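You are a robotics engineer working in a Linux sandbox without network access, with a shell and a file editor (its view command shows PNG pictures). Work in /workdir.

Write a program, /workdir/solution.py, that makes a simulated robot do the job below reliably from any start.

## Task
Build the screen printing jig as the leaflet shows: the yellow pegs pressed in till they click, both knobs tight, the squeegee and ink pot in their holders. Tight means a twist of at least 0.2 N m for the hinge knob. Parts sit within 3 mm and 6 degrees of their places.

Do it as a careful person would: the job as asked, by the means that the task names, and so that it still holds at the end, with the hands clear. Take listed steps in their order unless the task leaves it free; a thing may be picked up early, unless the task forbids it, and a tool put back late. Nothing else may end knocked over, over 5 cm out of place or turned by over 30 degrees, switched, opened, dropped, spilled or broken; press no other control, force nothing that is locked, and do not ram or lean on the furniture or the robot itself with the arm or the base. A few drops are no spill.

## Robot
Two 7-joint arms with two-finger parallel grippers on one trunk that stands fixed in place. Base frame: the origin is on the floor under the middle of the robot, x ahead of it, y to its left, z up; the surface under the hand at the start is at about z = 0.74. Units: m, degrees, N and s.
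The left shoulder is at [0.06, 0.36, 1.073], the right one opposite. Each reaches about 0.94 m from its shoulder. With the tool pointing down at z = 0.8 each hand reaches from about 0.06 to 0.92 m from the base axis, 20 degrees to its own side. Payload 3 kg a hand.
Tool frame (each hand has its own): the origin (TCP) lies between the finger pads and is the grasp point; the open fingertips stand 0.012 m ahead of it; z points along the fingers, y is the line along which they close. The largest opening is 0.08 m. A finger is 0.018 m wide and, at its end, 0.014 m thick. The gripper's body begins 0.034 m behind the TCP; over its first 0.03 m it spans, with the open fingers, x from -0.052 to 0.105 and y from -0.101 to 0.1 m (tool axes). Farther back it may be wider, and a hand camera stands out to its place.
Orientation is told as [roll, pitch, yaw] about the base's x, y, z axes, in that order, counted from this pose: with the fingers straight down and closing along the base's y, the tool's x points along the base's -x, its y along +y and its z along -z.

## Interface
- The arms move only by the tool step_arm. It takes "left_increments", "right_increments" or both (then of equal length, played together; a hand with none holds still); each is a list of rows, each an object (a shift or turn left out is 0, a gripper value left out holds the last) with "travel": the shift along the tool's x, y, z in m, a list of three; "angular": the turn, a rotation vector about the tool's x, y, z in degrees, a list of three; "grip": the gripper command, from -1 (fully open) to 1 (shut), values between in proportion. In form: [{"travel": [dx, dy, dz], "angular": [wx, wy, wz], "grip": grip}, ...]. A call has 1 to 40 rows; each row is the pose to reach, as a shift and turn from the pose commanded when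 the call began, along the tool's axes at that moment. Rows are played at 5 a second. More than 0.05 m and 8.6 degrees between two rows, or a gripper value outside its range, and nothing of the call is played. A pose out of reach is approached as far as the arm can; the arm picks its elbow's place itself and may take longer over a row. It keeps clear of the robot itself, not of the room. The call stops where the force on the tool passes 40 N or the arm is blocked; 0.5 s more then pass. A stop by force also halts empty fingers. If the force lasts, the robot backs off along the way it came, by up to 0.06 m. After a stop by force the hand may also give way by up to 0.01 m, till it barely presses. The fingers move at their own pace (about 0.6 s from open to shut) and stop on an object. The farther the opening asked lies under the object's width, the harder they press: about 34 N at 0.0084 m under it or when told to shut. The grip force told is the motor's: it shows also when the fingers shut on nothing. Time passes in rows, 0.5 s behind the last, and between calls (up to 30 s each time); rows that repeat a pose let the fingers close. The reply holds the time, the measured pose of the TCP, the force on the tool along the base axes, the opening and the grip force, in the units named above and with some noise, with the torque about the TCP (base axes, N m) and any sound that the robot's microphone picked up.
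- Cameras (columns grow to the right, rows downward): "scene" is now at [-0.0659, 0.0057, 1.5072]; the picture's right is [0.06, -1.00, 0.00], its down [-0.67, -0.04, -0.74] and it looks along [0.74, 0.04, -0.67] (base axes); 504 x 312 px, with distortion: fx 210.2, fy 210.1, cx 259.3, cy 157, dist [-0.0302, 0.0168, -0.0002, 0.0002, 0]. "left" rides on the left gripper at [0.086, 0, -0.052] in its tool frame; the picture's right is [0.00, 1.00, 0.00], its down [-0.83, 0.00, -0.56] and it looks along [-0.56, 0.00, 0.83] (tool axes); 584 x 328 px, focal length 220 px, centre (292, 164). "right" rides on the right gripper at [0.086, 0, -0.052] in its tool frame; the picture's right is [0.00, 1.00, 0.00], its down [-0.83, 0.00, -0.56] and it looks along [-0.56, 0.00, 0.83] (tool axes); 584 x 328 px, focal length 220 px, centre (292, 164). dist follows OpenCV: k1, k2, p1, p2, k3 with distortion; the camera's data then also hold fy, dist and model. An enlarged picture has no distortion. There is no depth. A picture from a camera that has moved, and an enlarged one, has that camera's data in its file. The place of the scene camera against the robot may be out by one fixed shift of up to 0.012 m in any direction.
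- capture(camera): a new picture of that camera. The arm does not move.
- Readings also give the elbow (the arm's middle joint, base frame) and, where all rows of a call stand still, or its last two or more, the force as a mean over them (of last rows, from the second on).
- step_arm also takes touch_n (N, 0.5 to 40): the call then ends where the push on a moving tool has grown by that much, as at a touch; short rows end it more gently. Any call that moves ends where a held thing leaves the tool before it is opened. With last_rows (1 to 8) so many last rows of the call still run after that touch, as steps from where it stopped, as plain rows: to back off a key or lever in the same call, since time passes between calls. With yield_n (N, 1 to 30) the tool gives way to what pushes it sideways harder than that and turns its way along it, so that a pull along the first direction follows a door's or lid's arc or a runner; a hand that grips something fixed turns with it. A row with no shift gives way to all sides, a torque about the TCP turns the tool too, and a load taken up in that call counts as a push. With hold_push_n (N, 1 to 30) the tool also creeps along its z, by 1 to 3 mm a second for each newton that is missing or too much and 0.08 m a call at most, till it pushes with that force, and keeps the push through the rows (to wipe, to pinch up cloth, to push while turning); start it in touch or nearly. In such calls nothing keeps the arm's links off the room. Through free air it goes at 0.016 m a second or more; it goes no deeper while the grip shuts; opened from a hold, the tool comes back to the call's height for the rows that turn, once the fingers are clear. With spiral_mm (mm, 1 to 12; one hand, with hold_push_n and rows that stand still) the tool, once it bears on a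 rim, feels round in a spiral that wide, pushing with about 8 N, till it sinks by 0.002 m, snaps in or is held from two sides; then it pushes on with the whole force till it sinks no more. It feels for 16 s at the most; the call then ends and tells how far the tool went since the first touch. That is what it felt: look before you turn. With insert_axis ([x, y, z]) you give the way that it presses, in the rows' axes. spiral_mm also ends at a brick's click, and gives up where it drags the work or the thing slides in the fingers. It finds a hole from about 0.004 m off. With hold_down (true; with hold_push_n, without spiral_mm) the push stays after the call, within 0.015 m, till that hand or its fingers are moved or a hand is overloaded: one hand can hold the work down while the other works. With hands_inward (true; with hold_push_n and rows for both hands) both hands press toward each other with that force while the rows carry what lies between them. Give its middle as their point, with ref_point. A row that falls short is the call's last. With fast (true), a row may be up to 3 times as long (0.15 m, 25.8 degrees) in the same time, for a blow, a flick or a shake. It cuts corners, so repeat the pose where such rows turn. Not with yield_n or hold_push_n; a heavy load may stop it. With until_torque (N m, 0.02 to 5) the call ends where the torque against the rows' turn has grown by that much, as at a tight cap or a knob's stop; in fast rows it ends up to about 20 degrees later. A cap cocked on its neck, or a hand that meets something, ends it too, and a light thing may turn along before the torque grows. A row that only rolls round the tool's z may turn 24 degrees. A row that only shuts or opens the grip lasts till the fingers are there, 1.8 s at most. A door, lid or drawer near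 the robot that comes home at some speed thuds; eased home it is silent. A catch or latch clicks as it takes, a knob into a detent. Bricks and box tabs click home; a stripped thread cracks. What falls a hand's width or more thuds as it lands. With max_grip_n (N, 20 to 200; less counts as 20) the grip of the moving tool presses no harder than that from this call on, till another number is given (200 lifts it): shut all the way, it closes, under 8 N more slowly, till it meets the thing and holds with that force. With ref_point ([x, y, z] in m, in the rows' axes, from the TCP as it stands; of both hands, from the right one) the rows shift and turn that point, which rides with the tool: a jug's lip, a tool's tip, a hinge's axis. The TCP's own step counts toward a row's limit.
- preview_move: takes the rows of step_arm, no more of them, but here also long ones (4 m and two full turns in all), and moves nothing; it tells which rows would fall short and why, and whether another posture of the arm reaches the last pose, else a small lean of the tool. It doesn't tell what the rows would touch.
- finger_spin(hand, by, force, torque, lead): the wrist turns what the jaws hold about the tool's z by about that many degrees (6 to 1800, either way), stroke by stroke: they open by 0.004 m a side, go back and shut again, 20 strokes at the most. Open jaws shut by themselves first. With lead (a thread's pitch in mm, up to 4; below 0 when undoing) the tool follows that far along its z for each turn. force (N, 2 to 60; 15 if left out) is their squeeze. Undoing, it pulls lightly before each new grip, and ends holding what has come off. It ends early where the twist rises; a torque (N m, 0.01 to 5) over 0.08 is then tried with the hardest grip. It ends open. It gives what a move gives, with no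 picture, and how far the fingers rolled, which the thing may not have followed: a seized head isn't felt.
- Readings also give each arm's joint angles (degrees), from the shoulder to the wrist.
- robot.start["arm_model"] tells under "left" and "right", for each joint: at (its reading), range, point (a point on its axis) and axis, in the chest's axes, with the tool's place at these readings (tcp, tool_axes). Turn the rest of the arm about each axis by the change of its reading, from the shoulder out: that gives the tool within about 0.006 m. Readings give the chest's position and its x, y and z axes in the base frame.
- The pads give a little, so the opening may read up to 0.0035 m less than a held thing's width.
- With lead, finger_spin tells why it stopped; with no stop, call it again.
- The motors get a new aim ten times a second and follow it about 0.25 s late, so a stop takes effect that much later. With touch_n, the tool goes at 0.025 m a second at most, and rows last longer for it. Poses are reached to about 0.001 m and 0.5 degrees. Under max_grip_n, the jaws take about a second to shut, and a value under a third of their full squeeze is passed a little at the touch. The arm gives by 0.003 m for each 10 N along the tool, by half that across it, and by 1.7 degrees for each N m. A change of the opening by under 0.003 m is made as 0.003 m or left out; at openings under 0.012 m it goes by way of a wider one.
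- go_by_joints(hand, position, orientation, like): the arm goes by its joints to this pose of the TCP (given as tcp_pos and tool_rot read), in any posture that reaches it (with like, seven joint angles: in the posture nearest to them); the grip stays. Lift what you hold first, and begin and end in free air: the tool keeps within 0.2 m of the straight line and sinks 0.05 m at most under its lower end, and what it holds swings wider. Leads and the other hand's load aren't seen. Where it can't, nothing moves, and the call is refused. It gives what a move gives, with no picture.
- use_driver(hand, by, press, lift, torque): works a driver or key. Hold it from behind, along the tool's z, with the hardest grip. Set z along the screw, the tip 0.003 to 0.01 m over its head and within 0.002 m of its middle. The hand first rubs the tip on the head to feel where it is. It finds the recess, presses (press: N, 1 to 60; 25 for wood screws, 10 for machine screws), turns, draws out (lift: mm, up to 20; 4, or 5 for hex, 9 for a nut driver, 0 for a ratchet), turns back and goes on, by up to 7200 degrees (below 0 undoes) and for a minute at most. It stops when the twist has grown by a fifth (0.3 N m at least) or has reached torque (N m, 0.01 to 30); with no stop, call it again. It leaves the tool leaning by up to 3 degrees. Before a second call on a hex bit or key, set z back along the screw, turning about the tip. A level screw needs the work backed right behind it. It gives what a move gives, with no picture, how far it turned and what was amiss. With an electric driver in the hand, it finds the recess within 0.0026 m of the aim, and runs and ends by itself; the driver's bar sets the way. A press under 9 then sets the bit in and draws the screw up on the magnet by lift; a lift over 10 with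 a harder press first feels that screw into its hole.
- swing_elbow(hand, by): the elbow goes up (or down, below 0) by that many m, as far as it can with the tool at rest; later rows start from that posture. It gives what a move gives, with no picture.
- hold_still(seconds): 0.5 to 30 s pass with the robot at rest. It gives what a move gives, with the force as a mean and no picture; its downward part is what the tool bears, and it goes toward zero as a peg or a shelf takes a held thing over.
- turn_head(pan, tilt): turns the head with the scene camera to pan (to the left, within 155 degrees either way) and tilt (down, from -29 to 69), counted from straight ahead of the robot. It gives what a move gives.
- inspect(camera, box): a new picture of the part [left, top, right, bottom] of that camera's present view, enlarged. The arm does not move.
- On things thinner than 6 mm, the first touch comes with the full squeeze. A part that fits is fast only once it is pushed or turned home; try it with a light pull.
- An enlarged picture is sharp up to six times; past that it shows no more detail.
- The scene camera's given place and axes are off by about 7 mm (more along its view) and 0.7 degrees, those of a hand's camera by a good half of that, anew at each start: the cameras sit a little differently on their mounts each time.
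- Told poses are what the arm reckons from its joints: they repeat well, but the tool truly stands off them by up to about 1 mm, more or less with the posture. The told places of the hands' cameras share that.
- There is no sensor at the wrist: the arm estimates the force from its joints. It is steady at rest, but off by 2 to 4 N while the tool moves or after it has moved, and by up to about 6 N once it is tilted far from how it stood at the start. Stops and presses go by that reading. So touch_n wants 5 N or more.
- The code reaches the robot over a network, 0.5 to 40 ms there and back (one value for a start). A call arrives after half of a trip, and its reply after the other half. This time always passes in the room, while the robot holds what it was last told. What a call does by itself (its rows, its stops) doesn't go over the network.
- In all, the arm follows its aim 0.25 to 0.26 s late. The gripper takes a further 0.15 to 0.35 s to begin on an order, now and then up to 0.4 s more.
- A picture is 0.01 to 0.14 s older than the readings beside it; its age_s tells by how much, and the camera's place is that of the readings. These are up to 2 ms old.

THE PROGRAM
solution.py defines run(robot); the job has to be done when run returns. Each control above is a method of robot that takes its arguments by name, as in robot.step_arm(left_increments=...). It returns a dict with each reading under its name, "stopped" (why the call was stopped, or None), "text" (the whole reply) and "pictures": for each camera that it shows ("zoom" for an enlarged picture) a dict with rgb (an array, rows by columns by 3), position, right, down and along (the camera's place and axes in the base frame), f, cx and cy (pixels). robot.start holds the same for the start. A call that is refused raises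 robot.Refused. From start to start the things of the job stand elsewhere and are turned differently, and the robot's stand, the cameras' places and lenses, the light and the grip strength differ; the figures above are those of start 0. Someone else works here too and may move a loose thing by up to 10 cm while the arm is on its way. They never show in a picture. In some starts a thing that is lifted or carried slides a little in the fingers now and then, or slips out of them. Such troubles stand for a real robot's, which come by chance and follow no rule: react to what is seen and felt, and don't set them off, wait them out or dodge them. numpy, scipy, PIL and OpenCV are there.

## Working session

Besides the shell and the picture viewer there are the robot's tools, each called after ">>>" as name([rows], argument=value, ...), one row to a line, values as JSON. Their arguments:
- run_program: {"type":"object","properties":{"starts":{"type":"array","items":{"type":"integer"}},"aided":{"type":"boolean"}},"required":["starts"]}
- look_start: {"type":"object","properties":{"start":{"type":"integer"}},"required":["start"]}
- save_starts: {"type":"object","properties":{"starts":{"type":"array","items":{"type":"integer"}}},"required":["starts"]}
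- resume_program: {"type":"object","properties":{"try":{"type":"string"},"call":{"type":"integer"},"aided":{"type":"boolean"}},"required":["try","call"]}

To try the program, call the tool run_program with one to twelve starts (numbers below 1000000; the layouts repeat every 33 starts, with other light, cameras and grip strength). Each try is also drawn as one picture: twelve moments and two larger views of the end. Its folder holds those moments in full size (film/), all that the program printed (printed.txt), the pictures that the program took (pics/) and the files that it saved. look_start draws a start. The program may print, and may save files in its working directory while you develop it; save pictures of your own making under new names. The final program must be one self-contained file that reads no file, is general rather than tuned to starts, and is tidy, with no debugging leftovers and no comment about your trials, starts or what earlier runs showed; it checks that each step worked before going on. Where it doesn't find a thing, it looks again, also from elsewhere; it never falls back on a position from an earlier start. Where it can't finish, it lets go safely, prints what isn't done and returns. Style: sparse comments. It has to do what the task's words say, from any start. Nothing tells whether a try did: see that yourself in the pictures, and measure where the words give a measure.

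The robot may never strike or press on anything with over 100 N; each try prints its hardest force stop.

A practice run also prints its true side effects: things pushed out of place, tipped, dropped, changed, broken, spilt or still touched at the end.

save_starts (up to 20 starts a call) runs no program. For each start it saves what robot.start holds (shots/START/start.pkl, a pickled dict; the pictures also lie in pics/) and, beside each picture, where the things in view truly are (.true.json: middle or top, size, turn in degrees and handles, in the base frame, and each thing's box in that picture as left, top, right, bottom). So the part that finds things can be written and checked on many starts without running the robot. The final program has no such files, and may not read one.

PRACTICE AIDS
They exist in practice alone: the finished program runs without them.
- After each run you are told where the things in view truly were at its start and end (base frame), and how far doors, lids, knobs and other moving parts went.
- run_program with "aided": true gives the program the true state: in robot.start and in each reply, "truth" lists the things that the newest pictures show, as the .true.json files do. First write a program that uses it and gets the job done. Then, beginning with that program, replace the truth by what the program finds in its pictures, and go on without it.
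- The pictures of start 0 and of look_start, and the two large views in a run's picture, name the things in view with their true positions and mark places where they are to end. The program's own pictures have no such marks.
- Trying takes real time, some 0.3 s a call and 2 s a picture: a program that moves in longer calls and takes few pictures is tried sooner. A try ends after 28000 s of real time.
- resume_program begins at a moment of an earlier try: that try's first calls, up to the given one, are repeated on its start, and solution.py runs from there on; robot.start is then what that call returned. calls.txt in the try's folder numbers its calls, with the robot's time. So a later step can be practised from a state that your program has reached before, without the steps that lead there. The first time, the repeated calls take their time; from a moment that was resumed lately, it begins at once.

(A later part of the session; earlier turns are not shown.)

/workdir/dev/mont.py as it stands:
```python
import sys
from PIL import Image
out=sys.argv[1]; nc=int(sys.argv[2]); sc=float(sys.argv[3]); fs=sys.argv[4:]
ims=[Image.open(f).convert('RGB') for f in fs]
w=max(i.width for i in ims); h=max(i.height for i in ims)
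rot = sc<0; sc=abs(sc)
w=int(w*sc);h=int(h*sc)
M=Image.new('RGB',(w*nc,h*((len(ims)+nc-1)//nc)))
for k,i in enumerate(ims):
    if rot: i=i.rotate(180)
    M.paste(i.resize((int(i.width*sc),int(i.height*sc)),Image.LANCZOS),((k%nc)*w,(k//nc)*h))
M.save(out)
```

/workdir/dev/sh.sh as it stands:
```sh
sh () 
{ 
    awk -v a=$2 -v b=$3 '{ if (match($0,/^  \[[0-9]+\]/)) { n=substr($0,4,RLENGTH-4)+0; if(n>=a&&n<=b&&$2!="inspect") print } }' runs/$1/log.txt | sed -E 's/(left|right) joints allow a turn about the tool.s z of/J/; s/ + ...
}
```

```bash
cd /workdir; cat src/20_vision.py
```

```text
# ---------------------------------------------------------------- pictures

def camera_pose(picture):
    axes = np.c_[picture["right"], picture["down"], picture["along"]]
    return Pose(picture["position"], Rotation.from_matrix(axes).as_matrix())


def stitch(tiles):
    """One picture, with its focal length and centre, from a grid of parts that were each exposed on their own."""
    first = tiles[0][0]
    f, centre = first["f"], np.array([first["cx"], first["cy"]])
    h, w = first["rgb"].shape[:2]
    whole = np.zeros((h * len(tiles), w * len(tiles), 3), np.float32)
    for j, row in enumerate(tiles):
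        for i, tile in enumerate(row):
            k = tile["f"] / f
            shift = [tile["cx"], tile["cy"]] + k * ([i * w, j * h] - centre)
            part = cv2.warpAffine(np.float32(tile["rgb"]), np.c_[k * np.eye(2), shift], (w, h),
                                  flags=cv2.WARP_INVERSE_MAP | cv2.INTER_LINEAR, borderMode=cv2.BORDER_REPLICATE)
            rows, columns = slice(j * h, j * h + h), slice(i * w, i * w + w)
            seams = [(whole[rows, i * w - 1], part[:, 0])] * (i > 0) + [(whole[j * h - 1, columns], part[0])] * (j > 0)
            gain = np.median(np.vstack([(a + 1) / (b + 1) for a, b in seams]), axis=0) if seams else 1
            whole[rows, columns] = part * gain
    return whole, f, centre


def sample(image, pixels):
    """Values of an image at pixels (rows by columns by 2), 0 outside it."""
    pixels = np.clip(pixels, -9, 9999).astype(np.float32)
    return cv2.remap(image, pixels[..., 0], pixels[..., 1], cv2.INTER_LINEAR)


class View:
    """A picture of a hand camera."""

    def __init__(self, tiles, arm):
        rgb, self.f, self.centre = stitch(tiles)
        self.rgb = np.uint8(np.clip(rgb * (125 / np.median(rgb[::4, ::4].mean(2))) ** 0.5, 0, 255))
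        self.size = np.array(rgb.shape[1::-1])
        self.arm, self.told = arm, camera_pose(tiles[0][0])
        self.fingers = Thing(fingers(round(arm.width, 4)), arm.pose)
        self.lab = cv2.GaussianBlur(cv2.cvtColor(self.rgb / np.float32(255), cv2.COLOR_RGB2Lab), (0, 0), 0.8)
        self.cache = {}

    @property
    def pose(self):
        return self.told @ self.arm.lens_error

    def project(self, points):
        seen = (points - self.pose.p) @ self.pose.R
        return self.centre + self.f * seen[..., :2] / np.maximum(seen[..., 2:], 0.005)

    def ground(self, pixels, z):
        """The points at height z that the pixels show."""
        rays = np.c_[(pixels - self.centre) / self.f, np.ones(len(pixels))] @ self.pose.R.T
        return self.pose.p + rays * (z - self.pose.p[2]) / np.minimum(rays[:, 2:], -0.01)

    def scale(self, point):
        """Pixels to the metre at a point."""
        return self.f / max((point - self.pose.p) @ self.pose.R[:, 2], 0.03)

    def shows(self, points, others=()):
        pixels = self.project(points)
        seen = ((pixels > 3) & (pixels < self.size - 4)).all(1)
        for other in (self.fingers, *others):
            back = other.pose.inv()
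            seen[seen] = ~other.kind.shape.hides(back @ points[seen], back @ self.pose.p, 0.8 * MM * (other is self.fingers))
        return seen

    def directions(self, blur):
        """Edge direction (as a doubled angle) and strength, spread over about `blur` pixels, and the map's stride."""
        level = int(np.clip(round(np.log2(max(blur, 1))), 0, 5))
        if level not in self.cache:
            stride = 2 ** max(level - 1, 0)
            if level == 0:
                gx, gy = (cv2.Sobel(self.lab, -1, *order, scale=1 / 8) for order in ((1, 0), (0, 1)))
                xx, yy, xy = (gx * gx).sum(2), (gy * gy).sum(2), (gx * gy).sum(2)
                field = np.dstack([xx - yy, 2 * xy]) / (xx + yy + 3)[..., None]
            else:
                field = cv2.GaussianBlur(self.directions(1)[0], (0, 0), 0.8 * 2 ** level)[::stride, ::stride]
                field = field * np.float32(max(1, 0.45 * 2 ** level))
                field /= np.maximum(norm(field), 1)[..., None]
            self.cache[level] = np.ascontiguousarray(field), stride
        return self.cache[level]

    def colour(self, colour):
        """How well each pixel fits a colour, 0 to 255."""
        if ("colour", colour) not in self.cache:
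            if "hsv" not in self.cache:
                rgb = cv2.GaussianBlur(self.rgb, (0, 0), 1) * np.float32(self.arm.balance / 255)
                self.cache["hsv"] = np.float16(cv2.cvtColor(rgb, cv2.COLOR_RGB2HSV))
            hue, saturation, value = np.float32(self.cache["hsv"]).transpose(2, 0, 1)
            middle, spread, saturations, values = COLOURS[colour]
            fit = ramp(np.abs(wrap(hue - middle)), 1.5 * spread, spread)
            for level, (low, high) in ((saturation, saturations), (value, values)):
                fit *= ramp(level, low - 0.08, low) * ramp(level, high + 0.08, high)
            self.cache["colour", colour] = np.uint8(255 * fit)
        return self.cache["colour", colour]


COLOURS = {  # hue, its spread, range of saturation, range of value
    YELLOW: (50, 6, (0.6, 1), (0.35, 2)),
    RED: (0, 8, (0.6, 1), (0.25, 2)),
    ORANGE: (23, 6, (0.58, 1), (0.4, 2)),
    BRASS: (40, 4, (0.62, 1), (0.18, 2)),
    STEEL: (0, 180, (0, 0.14), (0.3, 2)),
    BLACK: (0, 180, (0, 0.3), (0, 0.3)),
    DARK: (0, 180, (0, 1), (0, 0.33)),
    WHITE: (0, 180, (0, 0.14), (0.72, 2)),
    BLUE: (222, 16, (0.45, 1), (0.15, 2)),
    GREEN: (130, 22, (0.4, 1), (0.12, 2)),
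    PURPLE: (268, 16, (0.35, 1), (0.2, 2)),
    TEAL: (184, 12, (0.5, 1), (0.2, 2)),
    WOOD: (33, 6, (0.28, 0.58), (0.3, 2)),
}


class Sighting:
    """The edge points and coloured spots of a thing that one view shows."""

    def __init__(self, view, kind, pose, others=(), most=None, whole=False):
        self.view = view
        eye = pose.inv() @ view.pose.p
        points, tangents, weights = kind.shape.outline(eye, most)
        spots, colours = kind.shape.patches(eye, pose.R[2])
        seen = np.ones(len(points) + len(spots), bool) if whole else view.shows(pose @ np.vstack([points, spots]), others)
        edge, spot = seen[:len(points)], seen[len(points):]
        self.points, self.tangents, self.weights = points[edge], tangents[edge], weights[edge]
        self.spots, self.colours = spots[spot], colours[spot]
        self.share = self.weights.sum() / max(weights.sum(), 1e-9)

    def trace(self, pose):
        """The edge points' pixels and their unit normals."""
        pixels = self.view.project(pose @ self.points)
        along = unit(self.view.project(pose @ (self.points + 1e-4 * self.tangents)) - pixels)
        return pixels, along[..., ::-1] * (-1, 1)

    def edge_score(self, pixels, normals, blur):
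        field, stride = self.view.directions(blur)
        found = sample(field, pixels / stride)
        x, y = normals[..., 0], normals[..., 1]
        return (found[..., 0] * (x * x - y * y) + found[..., 1] * 2 * x * y) @ self.weights / self.weights.sum()

    def colour_score(self, pixels):
        shares = [sample(self.view.colour(colour), pixels[:, self.colours == colour]).mean(1) / 255
                  for colour in set(self.colours)]
        return np.mean(shares, axis=0) if shares else np.full(len(pixels), 0.5)

    def match(self, pose, reach):
        """The picture's edges within reach (pixels) of the outline: pixels, normals and weights."""
        pixels, normals = self.trace(pose)
        steps = np.arange(-np.ceil(reach) - 2, np.ceil(reach) + 3)
        line = pixels[:, None] + steps[:, None] * normals[:, None]
        along = normals[:, None, ::-1] * (-1.5, 1.5)
        profile = sum(sample(self.view.lab, np.clip(line + k * along, 0, self.view.size - 1)) for k in (-1, 0, 1)) / 3
        slope = norm(profile[:, 2:] - profile[:, :-2])
        before, here, after, steps = slope[:, :-2], slope[:, 1:-1], slope[:, 2:], steps[2:-2]
        merit = np.sqrt(here) * (here >= np.maximum(before, after)) * np.exp(-(steps / reach) ** 2)
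        best = np.arange(len(merit)), merit.argmax(1)
        bend = np.minimum(before[best] - 2 * here[best] + after[best], -1e-6)
        offset = steps[best[1]] + np.clip((before[best] - after[best]) / (2 * bend), -0.5, 0.5)
        return pixels + offset[:, None] * normals, normals, self.weights * ramp(here[best], 1.5, 6) * (merit[best] > 0)


def sightings(views, kind, pose, others, most=None):
    middle = pose @ kind.middle
    near = [other for other in others if norm(other.middle - middle) < other.kind.radius + kind.radius + 0.03]
    seen = [Sighting(view, kind, pose, near, most) for view in views]
    return [s for s in seen if len(s.points) >= 8 and s.share > 0.15]


def jiggle(views, kind, pose, spread, tolerance, others=(), rounds=5):
    """Random search for the pose that suits the views best. The spread is a 6 by 6 matrix (m, degrees)."""
    random = np.random.default_rng(0)
    seen = sightings(views, kind, pose, others, 150)
    if not seen:
        return pose
    middle, mean, root = pose @ kind.middle, np.zeros(6), spread
    inverse = np.linalg.pinv(spread)
    for _ in range(rounds):
        steps = np.vstack([mean, mean + random.standard_normal((200, 6)) @ root])
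        poses = pose.turned(from_rotvec(steps[:, 3:]), middle).moved(steps[:, :3])
        score = -0.002 * ((steps @ inverse) ** 2).sum(1)
        for s in seen:
            edges = s.edge_score(*s.trace(poses), tolerance * s.view.scale(middle))
            score += (edges + 0.5 * s.colour_score(s.view.project(poses @ s.spots))) * s.share / len(seen)
        order = np.argsort(-score)
        elite = steps[order[:16]]
        root = np.linalg.cholesky(np.cov(elite.T) + 0.15 * root.T @ root + 1e-14 * np.eye(6)).T
        mean = elite[:8].mean(0)
    return poses[order[0]]


def spread_of(shift, tilt, spin, axes=np.eye(3)):
    """A spread of shifts (mm) and turns (degrees) along the given axes."""
    spread = np.zeros((6, 6))
    spread[:3, :3] = (axes * np.multiply(shift, MM)).T
    spread[3:, 3:] = (axes * [*np.broadcast_to(tilt, 2), spin]).T
    return spread


def adjust(kind, pose, matches, expected, spread, softness, arms=()):
    """Least squares fit of the pose, and of the given arms' camera errors, to matched edges."""
    middle = pose @ kind.middle
    count = 6 + 6 * len(arms) + 3 * len(matches)
    prior, offset = np.zeros((count, count)), np.zeros(count)
    prior[:6, :6] = np.linalg.inv(spread.T @ spread)
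    offset[:6] = np.r_[middle - expected @ kind.middle, rotvec(pose.R @ expected.R.T)]
    for i, arm in enumerate(arms):
        own = slice(6 + 6 * i, 12 + 6 * i)
        prior[own, own] = np.diag(np.repeat([4 * MM, 0.5], 3) ** -2.0)
        offset[own] = np.r_[arm.lens_error.p, rotvec(arm.lens_error.R)]
    blocks = []
    for i, (sighting, (pixels, normals, weights)) in enumerate(matches):
        view, points = sighting.view, pose @ sighting.points
        seen = view.pose.inv() @ points
        slope = np.c_[normals, -(normals * seen[:, :2]).sum(1) / seen[:, 2]] * view.f / seen[:, 2:]
        world = slope @ view.pose.R.T
        J = np.zeros((len(points), count))
        J[:, :6] = np.c_[world, np.radians(np.cross(points - middle, world))]
        if view.arm in arms:
            J[:, 6 + 6 * arms.index(view.arm):][:, :6] = -np.c_[slope, np.radians(np.cross(seen, slope))]
        # Each view may be out a little, most of all in its distance.
        own = slice(count - 3 * i - 3, count - 3 * i)
        ray = middle - view.pose.p
        J[:, own] = world
        prior[own, own] = np.linalg.inv((0.5 * MM) ** 2 * np.eye(3) + np.outer(ray, ray) * (0.2 * MM / kind.radius) ** 2)
        soft = max(softness * view.scale(middle), 0.6)
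        blocks.append((J, ((view.project(points) - pixels) * normals).sum(1), weights / soft ** 2, np.full(len(J), soft)))
    J, error, weights, soft = (np.concatenate(column) for column in zip(*blocks))
    step = np.zeros(count)
    for k in range(8):
        w = weights / (1 + ((error + J @ step) / soft / (1 + 3 * (k == 0))) ** 2)
        step = -np.linalg.solve(J.T @ (J * w[:, None]) + prior, J.T @ (w * error) + prior @ offset)
    for i, arm in enumerate(arms):
        arm.lens_error = arm.lens_error @ Pose(step[6 + 6 * i:9 + 6 * i], from_rotvec(step[9 + 6 * i:12 + 6 * i]))
    return pose.turned(from_rotvec(step[3:6]), middle).moved(step[:3])


def refine(views, kind, pose, spread, others=(), expected=None, reaches=(2.5, 1.5, 1.0)):
    """The thing whose outline lies on the views' edges, starting from a pose."""
    expected = pose if expected is None else expected
    for reach in np.multiply(reaches, MM):
        matches = [(s, s.match(pose, max(reach * s.view.scale(pose @ kind.middle), 1.5)))
                   for s in sightings(views, kind, pose, others)]
        if matches:
            pose = adjust(kind, pose, matches, expected, spread, 0.3 * reach)
    return rate(views, kind, pose, others)


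def spill(view, kind, pose):
    """How much of a vivid kind's colour shows right around its outline."""
    vivid = kind.colours & {YELLOW, RED, ORANGE, GREEN}
    if not vivid:
        return 0.0
    scale = view.scale(pose @ kind.middle) * MM
    corner = view.project(pose @ kind.corners).min(0) - 6 * scale
    cells = np.ones((int(2 * kind.radius / MM + 14) * 2,) * 2, np.uint8)
    for hull in kind.shape.hulls():
        cv2.fillConvexPoly(cells, cv2.convexHull(np.int32(2 * (view.project(pose @ hull) - corner) / scale)), 0)
    away = cv2.distanceTransform(cells, cv2.DIST_L2, 3) / 2
    ring = np.argwhere((away > 2) & (away < 4))[:, ::-1] * scale / 2 + corner
    return sample(view.colour(min(vivid)), ring[None]).mean() / 255 if len(ring) else 0.0


def rate(views, kind, pose, others=()):
    """A thing at the pose, with how well (score, 0 to 1) and by how many edges (evidence) the views bear it out."""
    scores, shares, evidence = [], [], 0.0
    for s in sightings(views, kind, pose, others):
        slack = max(0.6 * MM * s.view.scale(pose @ kind.middle), 1.0)
        pixels, normals, weights = s.match(pose, 2.5 * slack)
        error = ((pixels - s.trace(pose)[0]) * normals).sum(1) / slack
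        shifts = grid(*[np.linspace(-1.2, 1.2, 5)] * 2, 0)[:, :2]
        near = (weights / (1 + (error - shifts @ normals.T) ** 4)).sum(1).max() / s.weights.sum()
        colours = s.colour_score(s.view.project(pose @ s.spots)[None])[0]
        scores.append(near * (0.4 + 0.6 * colours) * (1 - min(3 * spill(s.view, kind, pose), 0.5)))
        shares.append(s.share)
        evidence += (scores[-1] - 0.35) * s.weights.sum()
    return Thing(kind, pose, np.dot(scores, shares) / max(sum(shares), 0.3), evidence)


def guesses(view, kind, level, allowed):
    """Likely poses of a kind that lies at about the given height, the best first."""
    stride = max(int(kind.tolerance * view.scale(view.ground(view.size[None] / 2, level)[0])), 1)
    gate = np.max([view.colour(colour)[::stride, ::stride] for colour in kind.colours], axis=0)
    pixels = np.argwhere(cv2.blur(gate, (5, 5)) > 90)[:, ::-1] * stride
    if kind.radius < 0.05:
        field = view.directions(1)[0]
        busy = cv2.blur(norm(field[::2, ::2]), (6 * stride, 6 * stride))
        pixels = pixels[busy[pixels[:, 1] // 2, pixels[:, 0] // 2] > 0.05]
    spots = view.ground(pixels, level)
    pixels, spots = pixels[allowed(spots)], spots[allowed(spots)]
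    cells = np.floor(spots[:, :2] / max(0.08, 2 * kind.radius)) @ (1000, 1)
    found = []
    for cell in np.unique(cells):
        here = pixels[cells == cell][:8000]
        for lie in kind.lies if len(here) > 5 else ():
            period = kind.period if abs(lie[2, 2]) > 0.5 else 360 if kind.period == 0 or kind is SQUEEGEE else 180
            yaws = np.arange(0, max(period, 1), 15 if kind.radius < 0.03 else 7.5 if kind.radius < 0.1 else 5)
            height = level - ((kind.corners - kind.middle) @ lie[2]).min()
            centre = view.ground(here.mean(0)[None], height)[0]
            shifts = (here - here.mean(0))[:, None]
            scores, turns = np.zeros((len(yaws), len(here))), turn(Z, yaws) @ lie
            for score, R in zip(scores, turns):
                pose = Pose(centre - R @ kind.middle, R)
                s = Sighting(view, kind, pose, most=120, whole=True)
                if len(s.points):
                    outline, normals = s.trace(pose)
                    colours = s.colour_score(view.project(pose @ s.spots) + shifts)
                    score[:] = s.edge_score(outline + shifts, normals, stride) * (0.3 + 0.7 * colours)
            for _ in range(5):
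                j, i = np.unravel_index(scores.argmax(), scores.shape)
                if scores[j, i] > 0.1:
                    middle = view.ground(here[i:i + 1], height)[0]
                    found.append((scores[j, i], Pose(middle - turns[j] @ kind.middle, turns[j])))
                scores[np.ix_(np.abs(wrap(yaws - yaws[j], max(period, 1))) < 50, norm(here - here[i]) < 8 * stride)] = 0
    return [pose for _, pose in sorted(found, key=lambda f: -f[0])]


def settle(views, first, kind, pose, others):
    """Turns a guess from the first view into a fitted thing."""
    tolerance = kind.tolerance
    ray = unit(pose @ kind.middle - first.pose.p)
    spread = spread_of(tolerance / MM, 8 if kind.radius < 0.08 else 2, 5)
    spread[2, :3] = 7 * MM * ray
    pose = jiggle(views, kind, pose, spread, 1.5 * tolerance, others)
    pose = jiggle(views, kind, pose, spread * 0.4, 0.6 * tolerance, others)
    return refine(views, kind, pose, spread_of(5, 10, 10), others)


def locate(views, kind, pose, spread, others=()):
    """The thing that the views show within a spread of a pose."""
    tolerance = max(np.abs(spread[:3]).max() / 2, 1.5 * MM)
    rough = jiggle(views, kind, pose, spread, tolerance, others)
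    rough = jiggle(views, kind, rough, spread * 0.3, tolerance * 0.3, others)
    return refine(views, kind, rough, spread, others)


def find(views, kind, count, level, allowed, others, hints=()):
    """Up to count things of a kind that the views show, apart from the others."""
    def apart(pose, things):
        return all(thing.kind.shape.holds(thing.pose.inv() @ (pose @ kind.core), -MM).mean() < 0.25 for thing in things)

    def best():
        chosen = []
        for thing in sorted(tried, key=lambda t: -t.evidence):
            low = thing.corners[:, 2].min() - level
            if len(chosen) < count and thing.score > 0.48 and -0.02 < low < 0.03 and apart(thing.pose, others + chosen):
                chosen.append(thing)
        return chosen

    def sure():
        return [thing for thing in best() if thing.score > 0.7]

    tried = [refine(views, kind, hint, spread_of(5, 10, 10), others) for hint in hints]
    parts = [thing for thing in others if thing.kind in PARTS]
    for view in views:
        budget = 5 + 2 * count
        for guess in guesses(view, kind, level, allowed) if len(sure()) < count else ():
            if budget and (len(sure()) < count or budget > 3) and apart(guess, parts + sure()):
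                budget -= 1
                tried.append(settle(views, view, kind, guess, others))
    for thing in best():
        for roll in kind.twins:
            twin = thing.pose.turned(turn(thing.pose.R[:, 0], roll), thing.middle)
            tried.append(refine(views, kind, twin, spread_of(5, 10, 10), others))
    return best()


def balance(views):
    """Gains that make the views' greys grey."""
    pixels = np.float32(np.vstack([view.rgb[::4, ::4].reshape(-1, 3) for view in views]))
    top = pixels.max(1)
    greys = pixels[(pixels.min(1) > 0.7 * top) & (top > 60) & (top < 220)]
    return 1 / np.median(greys / greys.mean(1, keepdims=True), axis=0)


def calibrate(views, pose, doubt):
    """Finds the base, whose height is known within the doubt (mm), and how each hand camera sits on its mount."""
    arms = list({view.arm.side: view.arm for view in views}.values())
    matches = []
    for view in views:
        own = jiggle([view], BASE, pose, spread_of(5, 0.5, 1.5), 4 * MM)
        own = jiggle([view], BASE, own, spread_of(2, 0.5, 0.5), 1.5 * MM)
        own = refine([view], BASE, own, spread_of(5, 1, 2))
        if own.score > 0.4:
            matches += [(s, s.match(own.pose, 2)) for s in sightings([view], BASE, own.pose, ())]
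    if any(sum(s.view.arm is arm for s, _ in matches) < 3 for arm in arms):
        raise Setback("the base is not seen well enough")
    level = flat(*pose.p, heading(pose.R[:, 0]))
    for softness in (5, 2, 0.5, 0.3):
        pose = adjust(BASE, pose, matches, level, spread_of((20, 20, doubt), 0.05, 5), softness * MM, arms)
    return pose
```

```bash
cd /workdir; cat dev/trace.py | head -90; ls runs/018_start14/ov | tail -30 | tr '\n' ' '; . dev/sh.sh; sh 018_start14 535 546 160
```

```text
# ---- dev tracing
import os as _os, pickle as _pk, time as _time, resource as _res
cv2.setNumThreads(1)
_ev=open('ev.txt','w'); _os.makedirs('ov',exist_ok=True); _os.makedirs('st',exist_ok=True)
_J=[None]; _depth=[0]; _last=[None]
_NAMES={'screen bumper':BUMPER,'register peg':PEG,'hinge shim':SHIM,'keeper plate':KEEPER,'hinge block':BLOCK,'tag platen':PLATEN,'hinge knob':KNOB,'sealed ink pot':POT,'tag screen':SCREEN,'tag squeegee':SQUEEGEE,'printing jig base':BASE}
def _n(): return _J[0].link.robot.n if _J[0] else 0
def EV(*x):
    t=_J[0].link.state['time_s'] if _J[0] else 0
    print(f'{_n()} t{t:.0f}'+' '*_depth[0],*x,file=_ev,flush=True); LOG('##',*x)
def _v(v,k=1,d=1): return '['+' '.join(f'{x*k:.{d}f}' for x in v)+']'
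def _err(t):
    T=_J[0].link.robot.truth if _J[0] else None
    c=[x for x in (T or []) if _NAMES.get(x['name']) is t.kind]
    if not c: return ''
    m=t.middle
    if t.kind is BASE: m=t.pose.p+(0,0,0.016)
    e=min([(m-x['centre']) for x in c],key=norm)
    return ' e'+_v(e,1000) if norm(e)<0.03 else ''
def _d(x):
    if isinstance(x,Arm): return x.side[0].upper()
    if isinstance(x,Kind): return x.name
    if isinstance(x,Thing): return f'{x.kind.name}{_v(x.middle,1000)} y{heading(x.pose.R[:,0 if x.pose.R[2,2]>.7 or x.kind.period else 2]):.1f} t{angle(x.pose.R[:,2],Z):.1f} s{x.score:.2f}'+_err(x)
    if isinstance(x,Seat): return 'seat'+_v(x.pose.p,1000,0)
    if isinstance(x,Plan):
        if not x.route: return 'NOPLAN'
        T=x.place@x.grasp
        return f'{_d(x.arm)} {x.route} c{x.cost:.1f} w{x.width*1000:.0f} tilt{angle(T.R[:,2],-Z):.0f} at{_v(x.grasp.p,1000,0)} z{_v(x.grasp.R[:,2])}'
    if isinstance(x,Pose): return f'{_v(x.p,1000)} yaw{tool_yaw(x.R):.0f} tilt{angle(x.R[:,2],-Z):.0f}'
    if isinstance(x,View): return ''
    if isinstance(x,(list,tuple)): return ' '.join(_d(y) for y in x)
    if isinstance(x,np.ndarray): return _v(x,1000,0) if x.ndim==1 else ''
    if isinstance(x,float): return f'{x:.3f}'
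    return '' if x is None else str(x)[:60]
def _overlay(name,views,things,crop=None):
    ims=[]
    for v in views:
        s=1.5 if v.size[0]<700 else 0.8
        im=cv2.resize(v.rgb,None,fx=s,fy=s,interpolation=cv2.INTER_CUBIC)
        for t in things:
            S=Sighting(v,t.kind,t.pose)
            for q in v.project(t.pose@S.points): cv2.circle(im,(int((q[0]+.5)*s*16-8),int((q[1]+.5)*s*16-8)),12,(255,0,255),-1,cv2.LINE_AA,4)
        ims.append(im)
    w=max(i.shape[1] for i in ims)
    cv2.imwrite(f'ov/{_n():04d}_{name}.jpg',np.vstack([np.pad(i,((0,0),(0,w-i.shape[1]),(0,0))) for i in ims])[...,::-1],[cv2.IMWRITE_JPEG_QUALITY,85])
_refine=refine
def refine(views,*a,**k):
    t=_refine(views,*a,**k); _last[0]=(views,t); return t
def _wrap(cls,name,after=None,quiet=False):
    f=getattr(cls,name,None)
    if f is None: return
    def g(self,*a,**k):
        if isinstance(self,Bench): _J[0]=self
        if not quiet: EV('>',name,_d(self) if isinstance(self,Arm) else '',_d(a))
        _depth[0]+=1; t0=_time.process_time()
        try: r=f(self,*a,**k)
        except TROUBLES as e:
            _depth[0]-=1
            if not getattr(e,'seen',0):
                e.seen=1; LOG(_tb.format_exc()*(not isinstance(e,Setback))); EV('!',name,e,_d(_last[0][1]) if _last[0] else '')
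                if _last[0]: _overlay('fail_'+name,_last[0][0],[_last[0][1]])
            raise
        finally: pass
        _depth[0]-=1; dt=_time.process_time()-t0
        note=after(self,a,r) if after else None
        if note is not None or quiet: EV('=',name,note if note is not None else _d(r),f'cpu{dt:.0f}'*(dt>3))
        return r
    setattr(cls,name,g)
def _fit(tag):
    def h(self,a,r):
        views,t=_last[0]; _overlay(tag,views,[t]); return _d(t)
    return h
def _hand(self,a,r):
    L=a[0].load; r=rate(a[1],L.kind,a[0].held.pose,*a[2:])
    if r.score: _overlay('hand',a[1],[r])
    return (_d(r) if r.score else 'hidden')+' in '+_v(L.pose.p,1000)+_v(rotvec(L.pose.R))
def _base(self,a,r):
    t=rate(a[0],BASE,self.base.pose,self.jig()[1:]+self.loose+list(*a[1:])); _overlay('base',a[0],[t]); return _d(t)
def _stock(self,a,r): return '\n      '+'\n      '.join(_d(t) for t in self.loose if self.side_of(t)==a[0].side)
def _exam(self,a,r):
    if r: _overlay('exam',_last[0][0],[r])
    return _d(r)
def _cal(self,a,r): return _d(self.base)+' '+' '.join(_v(x.lens_error.p,1000)+_v(rotvec(x.lens_error.R),1,2) for x in self.arms)
def _ret(self,a,r): return _d(r)
_ALL={k:v for k,v in globals().items() if isinstance(v,Kind)}; _ALL.update({'T'+k:v for k,v in TRAYS.items()})
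_ALL.update({f'S{k.name}{i}':s for k,ss in STEPS.items() for i,s in enumerate(ss)})
class _P(_pk.Pickler):
    def persistent_id(s,o):
0510_sits.jpg 0517_exam.jpg 0529_base.jpg 0529_hand.jpg 0535_base.jpg 0535_sits.jpg 0540_exam.jpg 0542_fail_pick.jpg 0546_base.jpg 0550_exam.jpg 0552_fail_pick.jpg 0556_base.jpg 0560_exam.jpg 0562_fail_pick.jpg 0566_base.jpg 0570_exam.jpg 0572_fail_pick.jpg 0576_base.jpg 0580_exam.jpg 0582_fail_pick.jpg 0586_base.jpg 0590_exam.jpg 0592_fail_pick.jpg 0596_base.jpg 0600_exam.jpg 0602_fail_pick.jpg 0606_base.jpg 0610_exam.jpg 0615_fail_grip.jpg 0619_base.jpg  [536] t1287(3.9) l step_a25 [ 459.7 520.2 1019.2] [-0.2 -0.1 0. ] F [ 1.9 1.1 -3. ] T [ 0.09 0.13 -0.19] w42.9 g0 q-12,-17,-9,145,-3,52,-19 
 [537] t1290(2.5) r step_a14 [ 846.9 -329.7 905.3] [ 0.2 0.3 52.2] F [0.6 0.2 0.3] T [-0.09 -0.12 0.04] w80.0 g0 q7,58,-9,52,8,70,-53 
 [539] t1294(2.3) r step_a15 [ 846.9 -329.7 906.3] [ 0.1 0.4 -47.7] F [ 1.5 -1.7 -0.5] T [ 0.16 -0.05 0.06] w80.0 g0 q14,60,-24,52,22,72,42 
 [541] t1298(2.9) r step_a11 [ 860.1 -344.1 856.6] [ 9.4 -11.5 3.2] F [-0.9 -0.7 0.6] T [ 0. -0.25 0.06] w80.0 g0 q5,56,-9,66,23,49,-17 
 [543] t1299(0.5) r step_a1 [ 860. -344. 856.5] [ 9.4 -11.5 3.2] F [-0.9 -0.7 0.6] T [ 0. -0.25 0.07] w80.0 g0 q5,56,-9,66,23,49,-17 
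 [544] t1301(1.5) r step_a8 [ 859.9 -343.6 906.5] [ 9.4 -11.5 3.2] F [ 1. -0.7 -1.5] T [ 0.12 -0.14 0.14] w80.0 g0 q6,52,-10,67,22,52,-16 
 [545] t1304(2.0) r step_a12 [ 655.7 -108.1 959.2] [-0.3 7.7 83.7] F [ 2.3 -1.9 2.3] T [0.31 0.05 0.02] w80.0 g0 q26,25,-2,100,-7,59,-55 
```

```bash
cd /workdir; python3 dev/mont.py /tmp/m.jpg 2 0.6 runs/018_start14/ov/0540_exam.jpg runs/018_start14/ov/0550_exam.jpg
```

```text
(no output)
```

View /tmp/m.jpg

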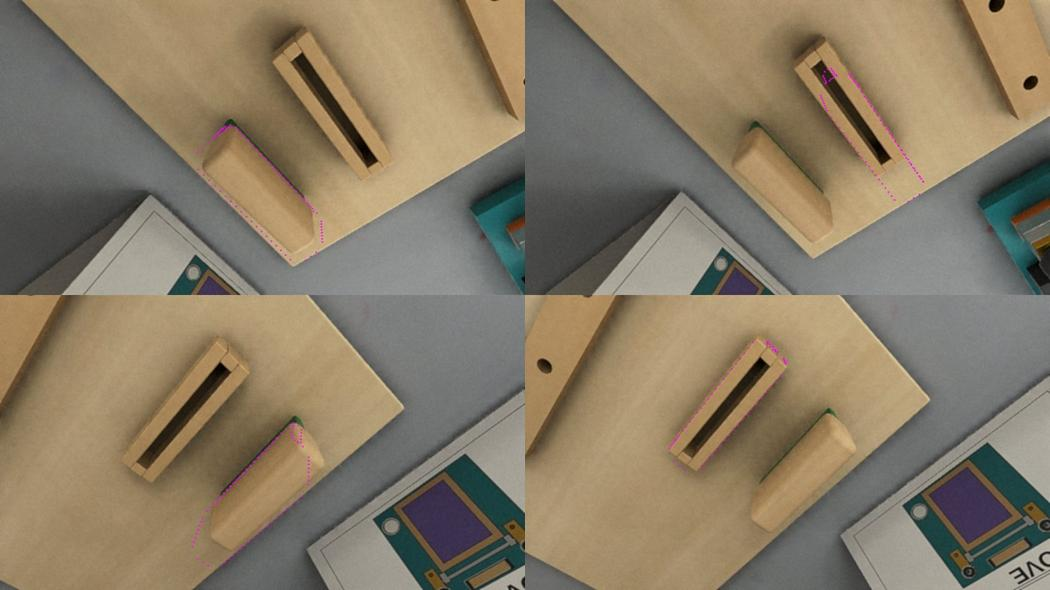

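```bash
cd /workdir; for s in 15 16 17; do echo == $s; awk '/work_on squeegee/{f=1} f' runs/018_start$s/ev.txt | grep -v "SNAP\|follow_base" | cut -c1-175; done
```

```text
== 15
593 t1353 = examine squeegee[872.8 -164.1 775.2] y173.6 t0.1 s0.88 
593 t1353 > pick  squeegee[872.8 -164.1 775.2] y173.6 t0.1 s0.88 R seat c2.0 w18 tilt23 at[-15 0 44] z[0.4 0.0 -0.9]
598 t1362  = grip w18.0 squeegee[873.2 -164.4 775.3] y-6.4 t0.2 s0.97 
603 t1369  = look_in_hand squeegee[775.9 52.0 824.8] y88.2 t1.2 s0.83 in [1.7 -0.2 45.4][1.9 -158.7 -0.2] 
603 t1369 = line_up [776.0 36.7 800.7] yaw91 tilt21 
606 t1391  = grope False 
610 t1394  = press 14 0.799 0.004 False 
610 t1394 = insert True off[-1.0 3.9 16.1] 
618 t1405 = sits False squeegee[776.3 52.3 791.1] y91.9 t2.1 s0.36 
618 t1405 > press_home  squeegee[775.5 55.4 801.3] y88.2 t0.7 s1.00 seat[105 0 2]
628 t1424  = press 14 False 
638 t1437 = sits False squeegee[777.1 53.3 790.9] y90.6 t5.7 s0.53 
638 t1437 > recover  
647 t1446 = examine squeegee[776.7 55.3 793.8] y89.8 t14.7 s0.85 
647 t1446 > pick  squeegee[776.7 55.3 793.8] y89.8 t14.7 s0.85 L seat c0.6 w18 tilt15 at[5 0 41] z[0.0 0.0 -1.0]
653 t1459  = grip w18.0 squeegee[776.6 53.8 794.0] y89.4 t15.0 s0.98 
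659 t1465  = look_in_hand squeegee[776.6 51.4 823.9] y89.7 t0.8 s0.84 in [-5.3 0.1 41.5][-179.6 -0.3 -0.8] 
659 t1465 = line_up [775.8 57.3 799.3] yaw-90 tilt1 
661 t1473 = insert True off[-0.0 -0.1 -0.4] 
665 t1476 = sits True squeegee[776.8 52.6 784.9] y89.7 t0.6 s1.00 
665 t1476 > put_base_back  
665 t1476  > push  L [531.2 63.8 758.2] yaw-4 tilt0 [72 -5 0] 0.080 35
674 t1497 > check  
679 t1498  = sits True ink pot[638.7 -44.4 777.6] y85.4 t0.5 s0.90 
681 t1498  = sits True squeegee[831.0 30.9 784.1] y85.1 t1.0 s0.97 
== 16
620 t1380 = examine squeegee[862.6 -335.1 773.6] y89.7 t0.1 s0.63 
620 t1380 > pick  squeegee[862.6 -335.1 773.6] y89.7 t0.1 s0.63 R seat c1.1 w72 tilt8 at[0 4 41] z[0.0 -0.1 -1.0]
622 t1384 ! pick the squeegee is not where it was squeegee[862.3 -335.1 773.6] y89.7 t0.2 s0.35
622 t1384 > recover  
630 t1396 = examine squeegee[862.4 -335.0 776.4] y89.6 t1.4 s0.72 
630 t1396 > pick  squeegee[862.4 -335.0 776.4] y89.6 t1.4 s0.72 R seat c1.0 w72 tilt9 at[0 4 39] z[0.0 -0.1 -1.0]
635 t1407  = grip w72.0 squeegee[862.8 -335.2 776.5] y89.4 t1.1 s0.82 
640 t1413  = look_in_hand squeegee[788.4 -103.0 823.3] y90.4 t1.3 s1.00 in [1.9 0.2 37.5][-123.0 -122.4 9.2] 
640 t1413 = line_up [784.7 -102.8 794.5] yaw-0 tilt9 
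642 t1421 = insert True off[0.8 0.6 -0.2] 
646 t1424 = sits True squeegee[788.9 -102.1 784.0] y89.6 t1.8 s0.98 
646 t1424 > put_base_back  
646 t1424  > push  R [545.7 -104.9 757.7] yaw1 tilt0 [108 2 0] 0.080 35
653 t1444 > check  
657 t1445  = sits True ink pot[698.5 -191.7 778.1] y91.2 t0.8 s0.92 
659 t1445  = sits True squeegee[882.2 -96.5 783.5] y90.8 t0.8 s0.93 
== 17
573 t1431 = examine squeegee[777.9 -445.0 773.6] y65.3 t1.2 s0.70 
573 t1431 > pick  squeegee[777.9 -445.0 773.6] y65.3 t1.2 s0.70 R seat c0.1 w18 tilt1 at[-0 0 41] z[0.0 0.0 -1.0]
578 t1442  = grip w18.1 squeegee[777.7 -443.9 773.8] y-114.5 t0.6 s0.87 
583 t1449  = look_in_hand squeegee[784.6 -151.6 823.0] y-89.9 t1.2 s0.98 in [0.8 -0.1 40.2][-179.8 -0.1 1.8] 
583 t1449 = line_up [785.2 -151.5 797.6] yaw91 tilt1 
586 t1466  = grope False 
592 t1470  = press 14 0.796 0.004 False 
592 t1470 = insert True off[-0.2 6.7 6.7] 
600 t1482 = sits False squeegee[786.1 -150.8 788.2] y-88.0 t1.8 s0.44 
600 t1482 > press_home  squeegee[785.0 -145.2 791.6] y-90.5 t1.9 s1.00 seat[105 0 2]
609 t1493  = press 14 False 
617 t1504 = sits False squeegee[785.5 -150.8 790.1] y-87.8 t4.4 s0.45 
617 t1504 > recover  
623 t1511 = examine squeegee[784.9 -150.6 793.9] y-90.0 t16.7 s0.85 
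623 t1511 > pick  squeegee[784.9 -150.6 793.9] y-90.0 t16.7 s0.85 R seat c0.2 w18 tilt9 at[0 0 41] z[-0.1 0.0 -1.0]
628 t1523  = grip w18.1 squeegee[784.6 -150.0 794.0] y-90.0 t16.9 s0.99 
633 t1528  = look_in_hand squeegee[785.6 -150.6 822.7] y-89.7 t0.6 s0.92 in [4.6 -0.0 41.5][-179.6 -0.2 11.0] 
633 t1528 = line_up [785.4 -152.0 799.1] yaw90 tilt7 
636 t1545  = grope False 
644 t1551  = press 14 0.797 0.004 False 
644 t1551 = insert True off[0.1 4.9 7.6] 
652 t1562 = sits False squeegee[785.4 -151.2 789.3] y-88.3 t2.2 s0.36 
652 t1562 > press_home  squeegee[785.4 -146.9 792.5] y-88.9 t1.1 s1.00 seat[105 0 2]
661 t1574  = press 14 False 
669 t1584 = sits False squeegee[785.7 -150.7 789.1] y-88.6 t2.1 s0.37 
669 t1584 > recover  
675 t1591 = examine squeegee[785.6 -152.6 794.3] y90.7 t17.6 s0.84 
675 t1591 > pick  squeegee[785.6 -152.6 794.3] y90.7 t17.6 s0.84 R seat c0.2 w18 tilt10 at[0 0 41] z[-0.1 0.0 -1.0]
680 t1603  = grip w18.1 squeegee[785.3 -152.0 794.5] y-89.2 t17.6 s0.99 
685 t1608  = look_in_hand squeegee[785.4 -151.3 823.1] y-90.1 t0.7 s0.93 in [4.2 0.2 40.7][179.3 0.1 -11.0] 
685 t1608 = line_up [785.2 -152.3 798.3] yaw90 tilt7 
688 t1622  = grope False 
697 t1629  = press 14 0.796 0.004 False 
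697 t1629 = insert True off[-1.0 5.3 8.1] 
705 t1640 = sits False squeegee[785.8 -150.9 789.9] y-87.4 t4.7 s0.51 
705 t1640 > press_home  squeegee[784.3 -146.7 793.0] y-89.9 t2.2 s1.00 seat[105 0 2]
715 t1652  = press 14 False 
723 t1662 = sits False squeegee[785.7 -150.6 790.0] y-87.8 t4.9 s0.52 
723 t1662 > recover  
729 t1669 = examine squeegee[785.3 -151.6 794.3] y-89.9 t16.9 s0.83 
729 t1669 > pick  squeegee[785.3 -151.6 794.3] y-89.9 t16.9 s0.83 R seat c0.2 w18 tilt9 at[-0 0 41] z[0.1 0.0 -1.0]
734 t1682  = grip w18.1 squeegee[785.0 -151.1 794.4] y90.1 t17.2 s0.99 
739 t1686  = look_in_hand squeegee[785.4 -150.9 823.4] y90.0 t0.4 s0.92 in [4.8 0.1 41.1][0.2 -172.6 0.1] 
739 t1686 = line_up [785.3 -152.2 798.8] yaw90 tilt7 
741 t1695 = insert True off[-0.1 0.3 -0.5] 
745 t1698 > recover  
753 t1708 = examine squeegee[785.5 -151.8 783.7] y90.4 t0.3 s0.97 
755 t1708 = sits True squeegee[785.6 -151.7 784.4] y90.6 t1.0 s0.95 
755 t1708 > put_base_back  
755 t1708  > push  R [542.0 -155.3 757.9] yaw2 tilt0 [62 2 0] 0.080 35
762 t1726 > check  
766 t1727  = sits True ink pot[648.7 -241.1 778.5] y91.6 t1.2 s0.88 
768 t1727  = sits True squeegee[831.6 -145.5 783.5] y91.2 t0.9 s0.98 
```

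```bash
cd /workdir; sed -n 120,270p src/10_geometry.py; cat src/40_plan.py | sed -n 1,110p
```

```text
def stack(poses):
    return Pose([pose.p for pose in poses], [pose.R for pose in poses])


def spins(degrees):
    return Pose(np.zeros((len(degrees), 3)), turn(Z, degrees))


class Shape:
    """Boxes and rods (given in mm), with the edges and the coloured spots that a camera can see of them."""

    def __init__(self, pitch=3.0):
        self.pitch = pitch
        self.boxes, self.rods = [], []
        self.edges = np.zeros((0, 12))  # centre of the rounding, tangent, outward, radius, side, weight
        self.spots, self.colours = np.zeros((0, 6)), np.zeros(0, int)

    def _edge(self, centre, tangent, outward, radius, side, weight):
        n = len(centre)
        columns = [centre * MM] + [np.broadcast_to(v, (n, 3)) for v in (tangent, outward)]
        columns += [np.full((n, 1), v) for v in (radius * MM, side, weight)]
        if weight:
            self.edges = np.vstack([self.edges, np.hstack(columns)])

    def _stations(self, low, high):
        n = int(np.clip(round((high - low) / self.pitch), 2, 24))
        return low + (high - low) * (np.arange(n) + 0.7) / (n + 0.4)

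    def paint(self, colour, points, normals=Z):
        if colour is not None:
            points = np.asarray(points, float) * MM
            self.spots = np.vstack([self.spots, np.hstack([points, np.broadcast_to(normals, points.shape)])])
            self.colours = np.r_[self.colours, [colour] * len(points)]
        return self

    def box(self, xs, ys, zs, colour=None, bevel=0.5, weight=1.0):
        span = np.sort([xs, ys, zs], axis=1).astype(float)
        self.boxes.append((span.T * MM, bevel * MM))
        for k in range(3):
            i, j = (k + 1) % 3, (k + 2) % 3
            along = self._stations(span[k, 0] + bevel, span[k, 1] - bevel)
            for a in (0, 1):
                for b in (0, 1):
                    outward = np.zeros(3)
                    outward[[i, j]] = 2 * a - 1, 2 * b - 1
                    centre = np.zeros((len(along), 3))
                    centre[:, k], centre[:, i], centre[:, j] = along, span[i, a], span[j, b]
                    self._edge(centre - bevel * outward, np.eye(3)[k], unit(outward), bevel, 0, weight)
                inner = [low + (high - low) * np.array([0.25, 0.75] if high - low < 40 else [0.07, 0.36, 0.64, 0.93])
                         for low, high in span]
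                inner[k] = span[k, a]
                self.paint(colour, grid(*inner), np.eye(3)[k] * (2 * a - 1))
        return self

    def rim(self, centre, radius, weight=1.0, axis=Z, facing=0, bevel=0.0):
        radial = circle(1, int(np.clip(2 * np.pi * radius / self.pitch, 16, 36))) @ align(Z, axis).T
        centres = np.array(centre) + (radius - bevel) * radial - bevel * facing * axis
        self._edge(centres, np.cross(axis, radial), unit(radial + facing * axis), bevel, 0, weight)
        return self

    def rod(self, start, end, radius, colour=None, bevel=0.5, weight=1.0, ends=(-1, 1)):
        start, end = np.array(start, float), np.array(end, float)
        axis, length = unit(end - start), norm(end - start)
        self.rods.append((start * MM, axis, length * MM, radius * MM, bevel * MM))
        centres = start + np.outer(self._stations(bevel, length - bevel), axis)
        radial = circle(1, 8) @ align(Z, axis).T
        for side in (-1, 1):
            self._edge(centres, axis, np.zeros(3), radius, side, weight)
            self.paint(colour, (start + end) / 2 + side * 0.22 * length * axis + radius * radial, radial)
        for facing in ends:
            centre = end if facing > 0 else start
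            self.rim(centre, radius, weight, axis, facing, bevel).paint(colour, centre + 0.6 * radius * radial, facing * axis)
        return self

    def hides(self, points, eye, grow=None):
        """Which of the points lie in or behind a solid, seen from the eye."""
        ray = eye - points
        ray[np.abs(ray) < 1e-9] = 1e-9
        hidden = np.zeros(len(points), bool)
        for span, bevel in self.boxes:
            inset = 0.15 * MM + 0.4 * bevel if grow is None else -grow
            a, b = (span[0] + inset - points) / ray, (span[1] - inset - points) / ray
            enter, leave = np.minimum(a, b).max(1), np.maximum(a, b).min(1)
            hidden |= (leave > np.maximum(enter, 0)) & (enter < 1)
        for start, axis, length, radius, bevel in self.rods:
            inset = 0.15 * MM + 0.4 * bevel if grow is None else -grow
            offset = points - start
            h, dh = offset @ axis, ray @ axis + 1e-12
            o, d = offset - np.outer(h, axis), ray - np.outer(dh, axis)
            dd, od = (d * d).sum(1) + 1e-15, (o * d).sum(1)
            gap = od ** 2 - dd * ((o * o).sum(1) - (radius - inset) ** 2)
            root = np.sqrt(np.maximum(gap, 0))
            a, b = (inset - h) / dh, (length - inset - h) / dh
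            enter = np.maximum((-od - root) / dd, np.minimum(a, b))
            leave = np.minimum((-od + root) / dd, np.maximum(a, b))
            hidden |= (gap > 0) & (leave > np.maximum(enter, 0)) & (enter < 1)
        return hidden

    def holds(self, points, grow):
        inside = np.zeros(points.shape[:-1], bool)
        for span, _ in self.boxes:
            inside |= ((points > span[0] - grow) & (points < span[1] + grow)).all(-1)
        for start, axis, length, radius, _ in self.rods:
            h = (points - start) @ axis
            inside |= (h > -grow) & (h < length + grow) & (norm(points - start - h[..., None] * axis) < radius + grow)
        return inside

    def outline(self, eye, most=None):
        """The edge points that the eye sees, their tangents and their weights."""
        edges = self.edges if most is None else self.edges[::-(-len(self.edges) // most)]
        centre, tangent, outward = edges[:, 0:3], edges[:, 3:6], edges[:, 6:9]
        radius, side, weight = edges[:, 9:].T
        normal = unit(np.cross(tangent, centre - eye))
        lean = (normal * outward).sum(1)
        normal *= np.where(side != 0, side, np.sign(lean))[:, None]
        crease = (side == 0) & (np.abs(lean) < 0.7) & (radius > 0)
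        normal[crease] = outward[crease]
        points = centre + radius[:, None] * normal
        weight = weight * np.where(crease, np.where(radius > 1.5 * MM, 0, 0.4), 1) * ~self.hides(points, eye)
        return points[weight > 0], tangent[weight > 0], weight[weight > 0]

    def patches(self, eye, up):
        """The lit coloured spots that the eye sees, and their colours."""
        points, normals = self.spots[:, :3], self.spots[:, 3:]
        seen = ((unit(eye - points) * normals).sum(1) > 0.3) & (normals @ up > -0.3)
        seen &= (normals @ up > 0.6) | ~np.isin(self.colours, MIRRORING)
        seen[seen] = ~self.hides(points[seen] + 0.3 * MM * normals[seen], eye)
        return points[seen], self.colours[seen]

    def hulls(self):
        """The corner points of each solid."""
        for span, _ in self.boxes:
            yield grid(*span.T)
        for start, axis, length, radius, _ in self.rods:
            ring = start + circle(radius) @ align(Z, axis).T
            yield np.vstack([ring, ring + length * axis])

    def skin(self, pitch):
        """Points on the surface."""
        points = []
        for span, _ in self.boxes:
            points += [lattice(np.where(axis, face, span[0]), np.where(axis, face, span[1]), pitch)
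                       for axis in np.eye(3) for face in span]
        for start, axis, length, radius, _ in self.rods:
            ring = circle(radius, int(2 * np.pi * radius / pitch) + 4) @ align(Z, axis).T
            points += [start + ring + h * axis for h in np.linspace(0, length, int(length / pitch) + 2)]
            points += [start + share * ring + h * axis for h in (0, length) for share in (0.2, 0.6)]
        points = np.unique(np.vstack(points).round(5), axis=0)
        return points[~self.holds(points, -0.1 * MM)]


# ---------------------------------------------------------------- planning

class Relief:
    """The height of everything on the table, a cell to the millimetre."""

    CORNER, CELLS = np.array([0.3, -0.85]), np.array([950, 1700])

    def __init__(self, things, table, mishaps):
        self.mishaps = mishaps  # tool poses at which a pinch has failed
        hulls = [thing.pose @ hull for thing in things for hull in thing.kind.shape.hulls()]
        self.maps = {0: np.full(self.CELLS, table, np.float32)}
        for hull in sorted(hulls, key=lambda points: points[:, 2].max()):
            outline = cv2.convexHull(np.int32(np.round((hull[:, :2] - self.CORNER) / MM)[:, ::-1]))
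            cv2.fillConvexPoly(self.maps[0], outline, hull[:, 2].max())

    def height(self, points, margin=0):
        """The height of the highest thing within a margin (mm) of each point."""
        if margin not in self.maps:
            self.maps[margin] = cv2.dilate(self.maps[0], cv2.getStructuringElement(cv2.MORPH_ELLIPSE, (2 * margin + 1,) * 2))
        i, j = (np.clip(np.int32((points[..., k] - self.CORNER[k]) / MM + 0.5), 0, self.CELLS[k] - 1) for k in (0, 1))
        return self.maps[margin][i, j]

    def clearance(self, poses, points, margin):
        """For each pose, how far the points that ride with it stay above everything."""
        chunks = (poses[i:i + 200] @ points for i in range(0, len(poses), 200))
        return np.concatenate([np.zeros(0), *((at[..., 2] - self.height(at, margin)).min(1) for at in chunks)])

    def headroom(self, tools, width, gap, least=-np.inf):
        """How much lower than each pose the hand could stand, with the fingers a gap off a width."""
        room, tight = np.full(len(tools), np.inf), finger_points(width, gap)
        for points, margin, spare in ((tight[:60], 2, 0), (BODY_POINTS, 6, 2.5 * MM), (tight, 2, 0)):
            fit = room > least
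            room[fit] = np.minimum(room[fit], self.clearance(tools[fit], points, margin) - spare)
        return room

    def crowding(self, tools, width, gaps, drop=0.0):
        """The cost of the hand's standing at each pose, or up to a drop above it; infinite if it can't."""
        room = self.headroom(tools, width, gaps[0], -drop)
        cost = np.where(room > -drop, 0.4 * ramp(room, 3 * MM, 0) ** 2 + 0.3 * np.maximum(-room, 0) / MM + 0.5 * len(gaps), np.inf)
        tools, fit = tools.moved(np.outer(np.maximum(-room, 0), Z)), np.flatnonzero(room > -drop)
        for gap in gaps:
            fit = fit[self.clearance(tools[fit], finger_points(width, min(gap + 2 * MM, (WIDE_OPEN - width) / 2)), 3) > -0.1 * MM]
            cost[fit] -= 0.5
        for failed in self.mishaps:
            cost += 1.5 * ramp(norm(tools.p - failed.p), 0.012, 0.002) * (np.abs(tools.R[:, :, 1] @ failed.R[:, 1]) > 0.95)
        return cost

    def opening(self, tool, width):
        """The widest useful opening for a pinch."""
        free = (gap for gap in (8 * MM, 6 * MM, 4.5 * MM)
                if self.clearance(stack([tool]), finger_points(width, gap), 3)[0] > -0.7 * MM)
        return min(width + 2 * next(free, 3 * MM), WIDE_OPEN)


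class Lazy:
    """Costs that begin as lower bounds and are worked out exactly when they matter."""

    def __init__(self, bounds):
        self.cost = np.array(bounds, float)
        self.known = np.isinf(self.cost)

    def work_out(self, index):
        index = index[~self.known[index]]
        if len(index):
            self.cost[index], self.known[index] = self.exact(index), True


def ranked(*terms, limit=np.inf):
    """Indices and their summed costs, the cheapest first."""
    spent = np.zeros(len(terms[0].cost))
    while True:
        total = spent + sum(term.cost for term in terms)
        order = np.argsort(total)[:100]
        order = order[total[order] < limit]
        if not len(order):
            return
        if all(term.known[order[0]] for term in terms):
            spent[order[0]] = np.inf
            yield order[0], total[order[0]]
            continue
        for term in terms:
            term.work_out(order)
            order = order[np.isfinite(term.cost[order])]


def cheapest(*terms, limit=np.inf):
    return next(ranked(*terms, limit=limit), (None, np.inf))


class Grasps(Lazy):
    """The tool poses, in a kind's frame, that pinch it; they cost the more, the worse they hold."""

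    def __init__(self, kind):
        found = [entry for pinch in kind.pinches for entry in self.of_pinch(kind, *pinch)]
        p, R, self.widths, cost = (np.concatenate(column) for column in zip(*found))
        self.kind, self.poses = kind, Pose(p, R)
        super().__init__(cost)

    @staticmethod
    def of_pinch(kind, axis, middle, width, extra):
        width, shape, plane = width * MM, kind.shape, 1 - axis
        low, high = (corner * plane + middle * MM * axis for corner in (kind.corners.min(0), kind.corners.max(0)))
        patch = lattice(low + 0.3 * MM * plane, high - 0.3 * MM * plane, max(kind.radius / 30, MM))
        for face in (axis, -axis):
            patch = patch[shape.holds(patch + (width / 2 - 0.4 * MM) * face, 0) & ~shape.holds(patch + (width / 2 + MM) * face, 0)]
        centre, half = (patch.max(0) + patch.min(0)) / 2, (np.ptp(patch, axis=0) / 2 + 7 * MM) * plane
        pitch = np.maximum(half / 9, 1.7 * MM)
        pads = centre + grid(*[d * np.arange(-(h // d), h // d + 1) for h, d in zip(half, pitch)])
```

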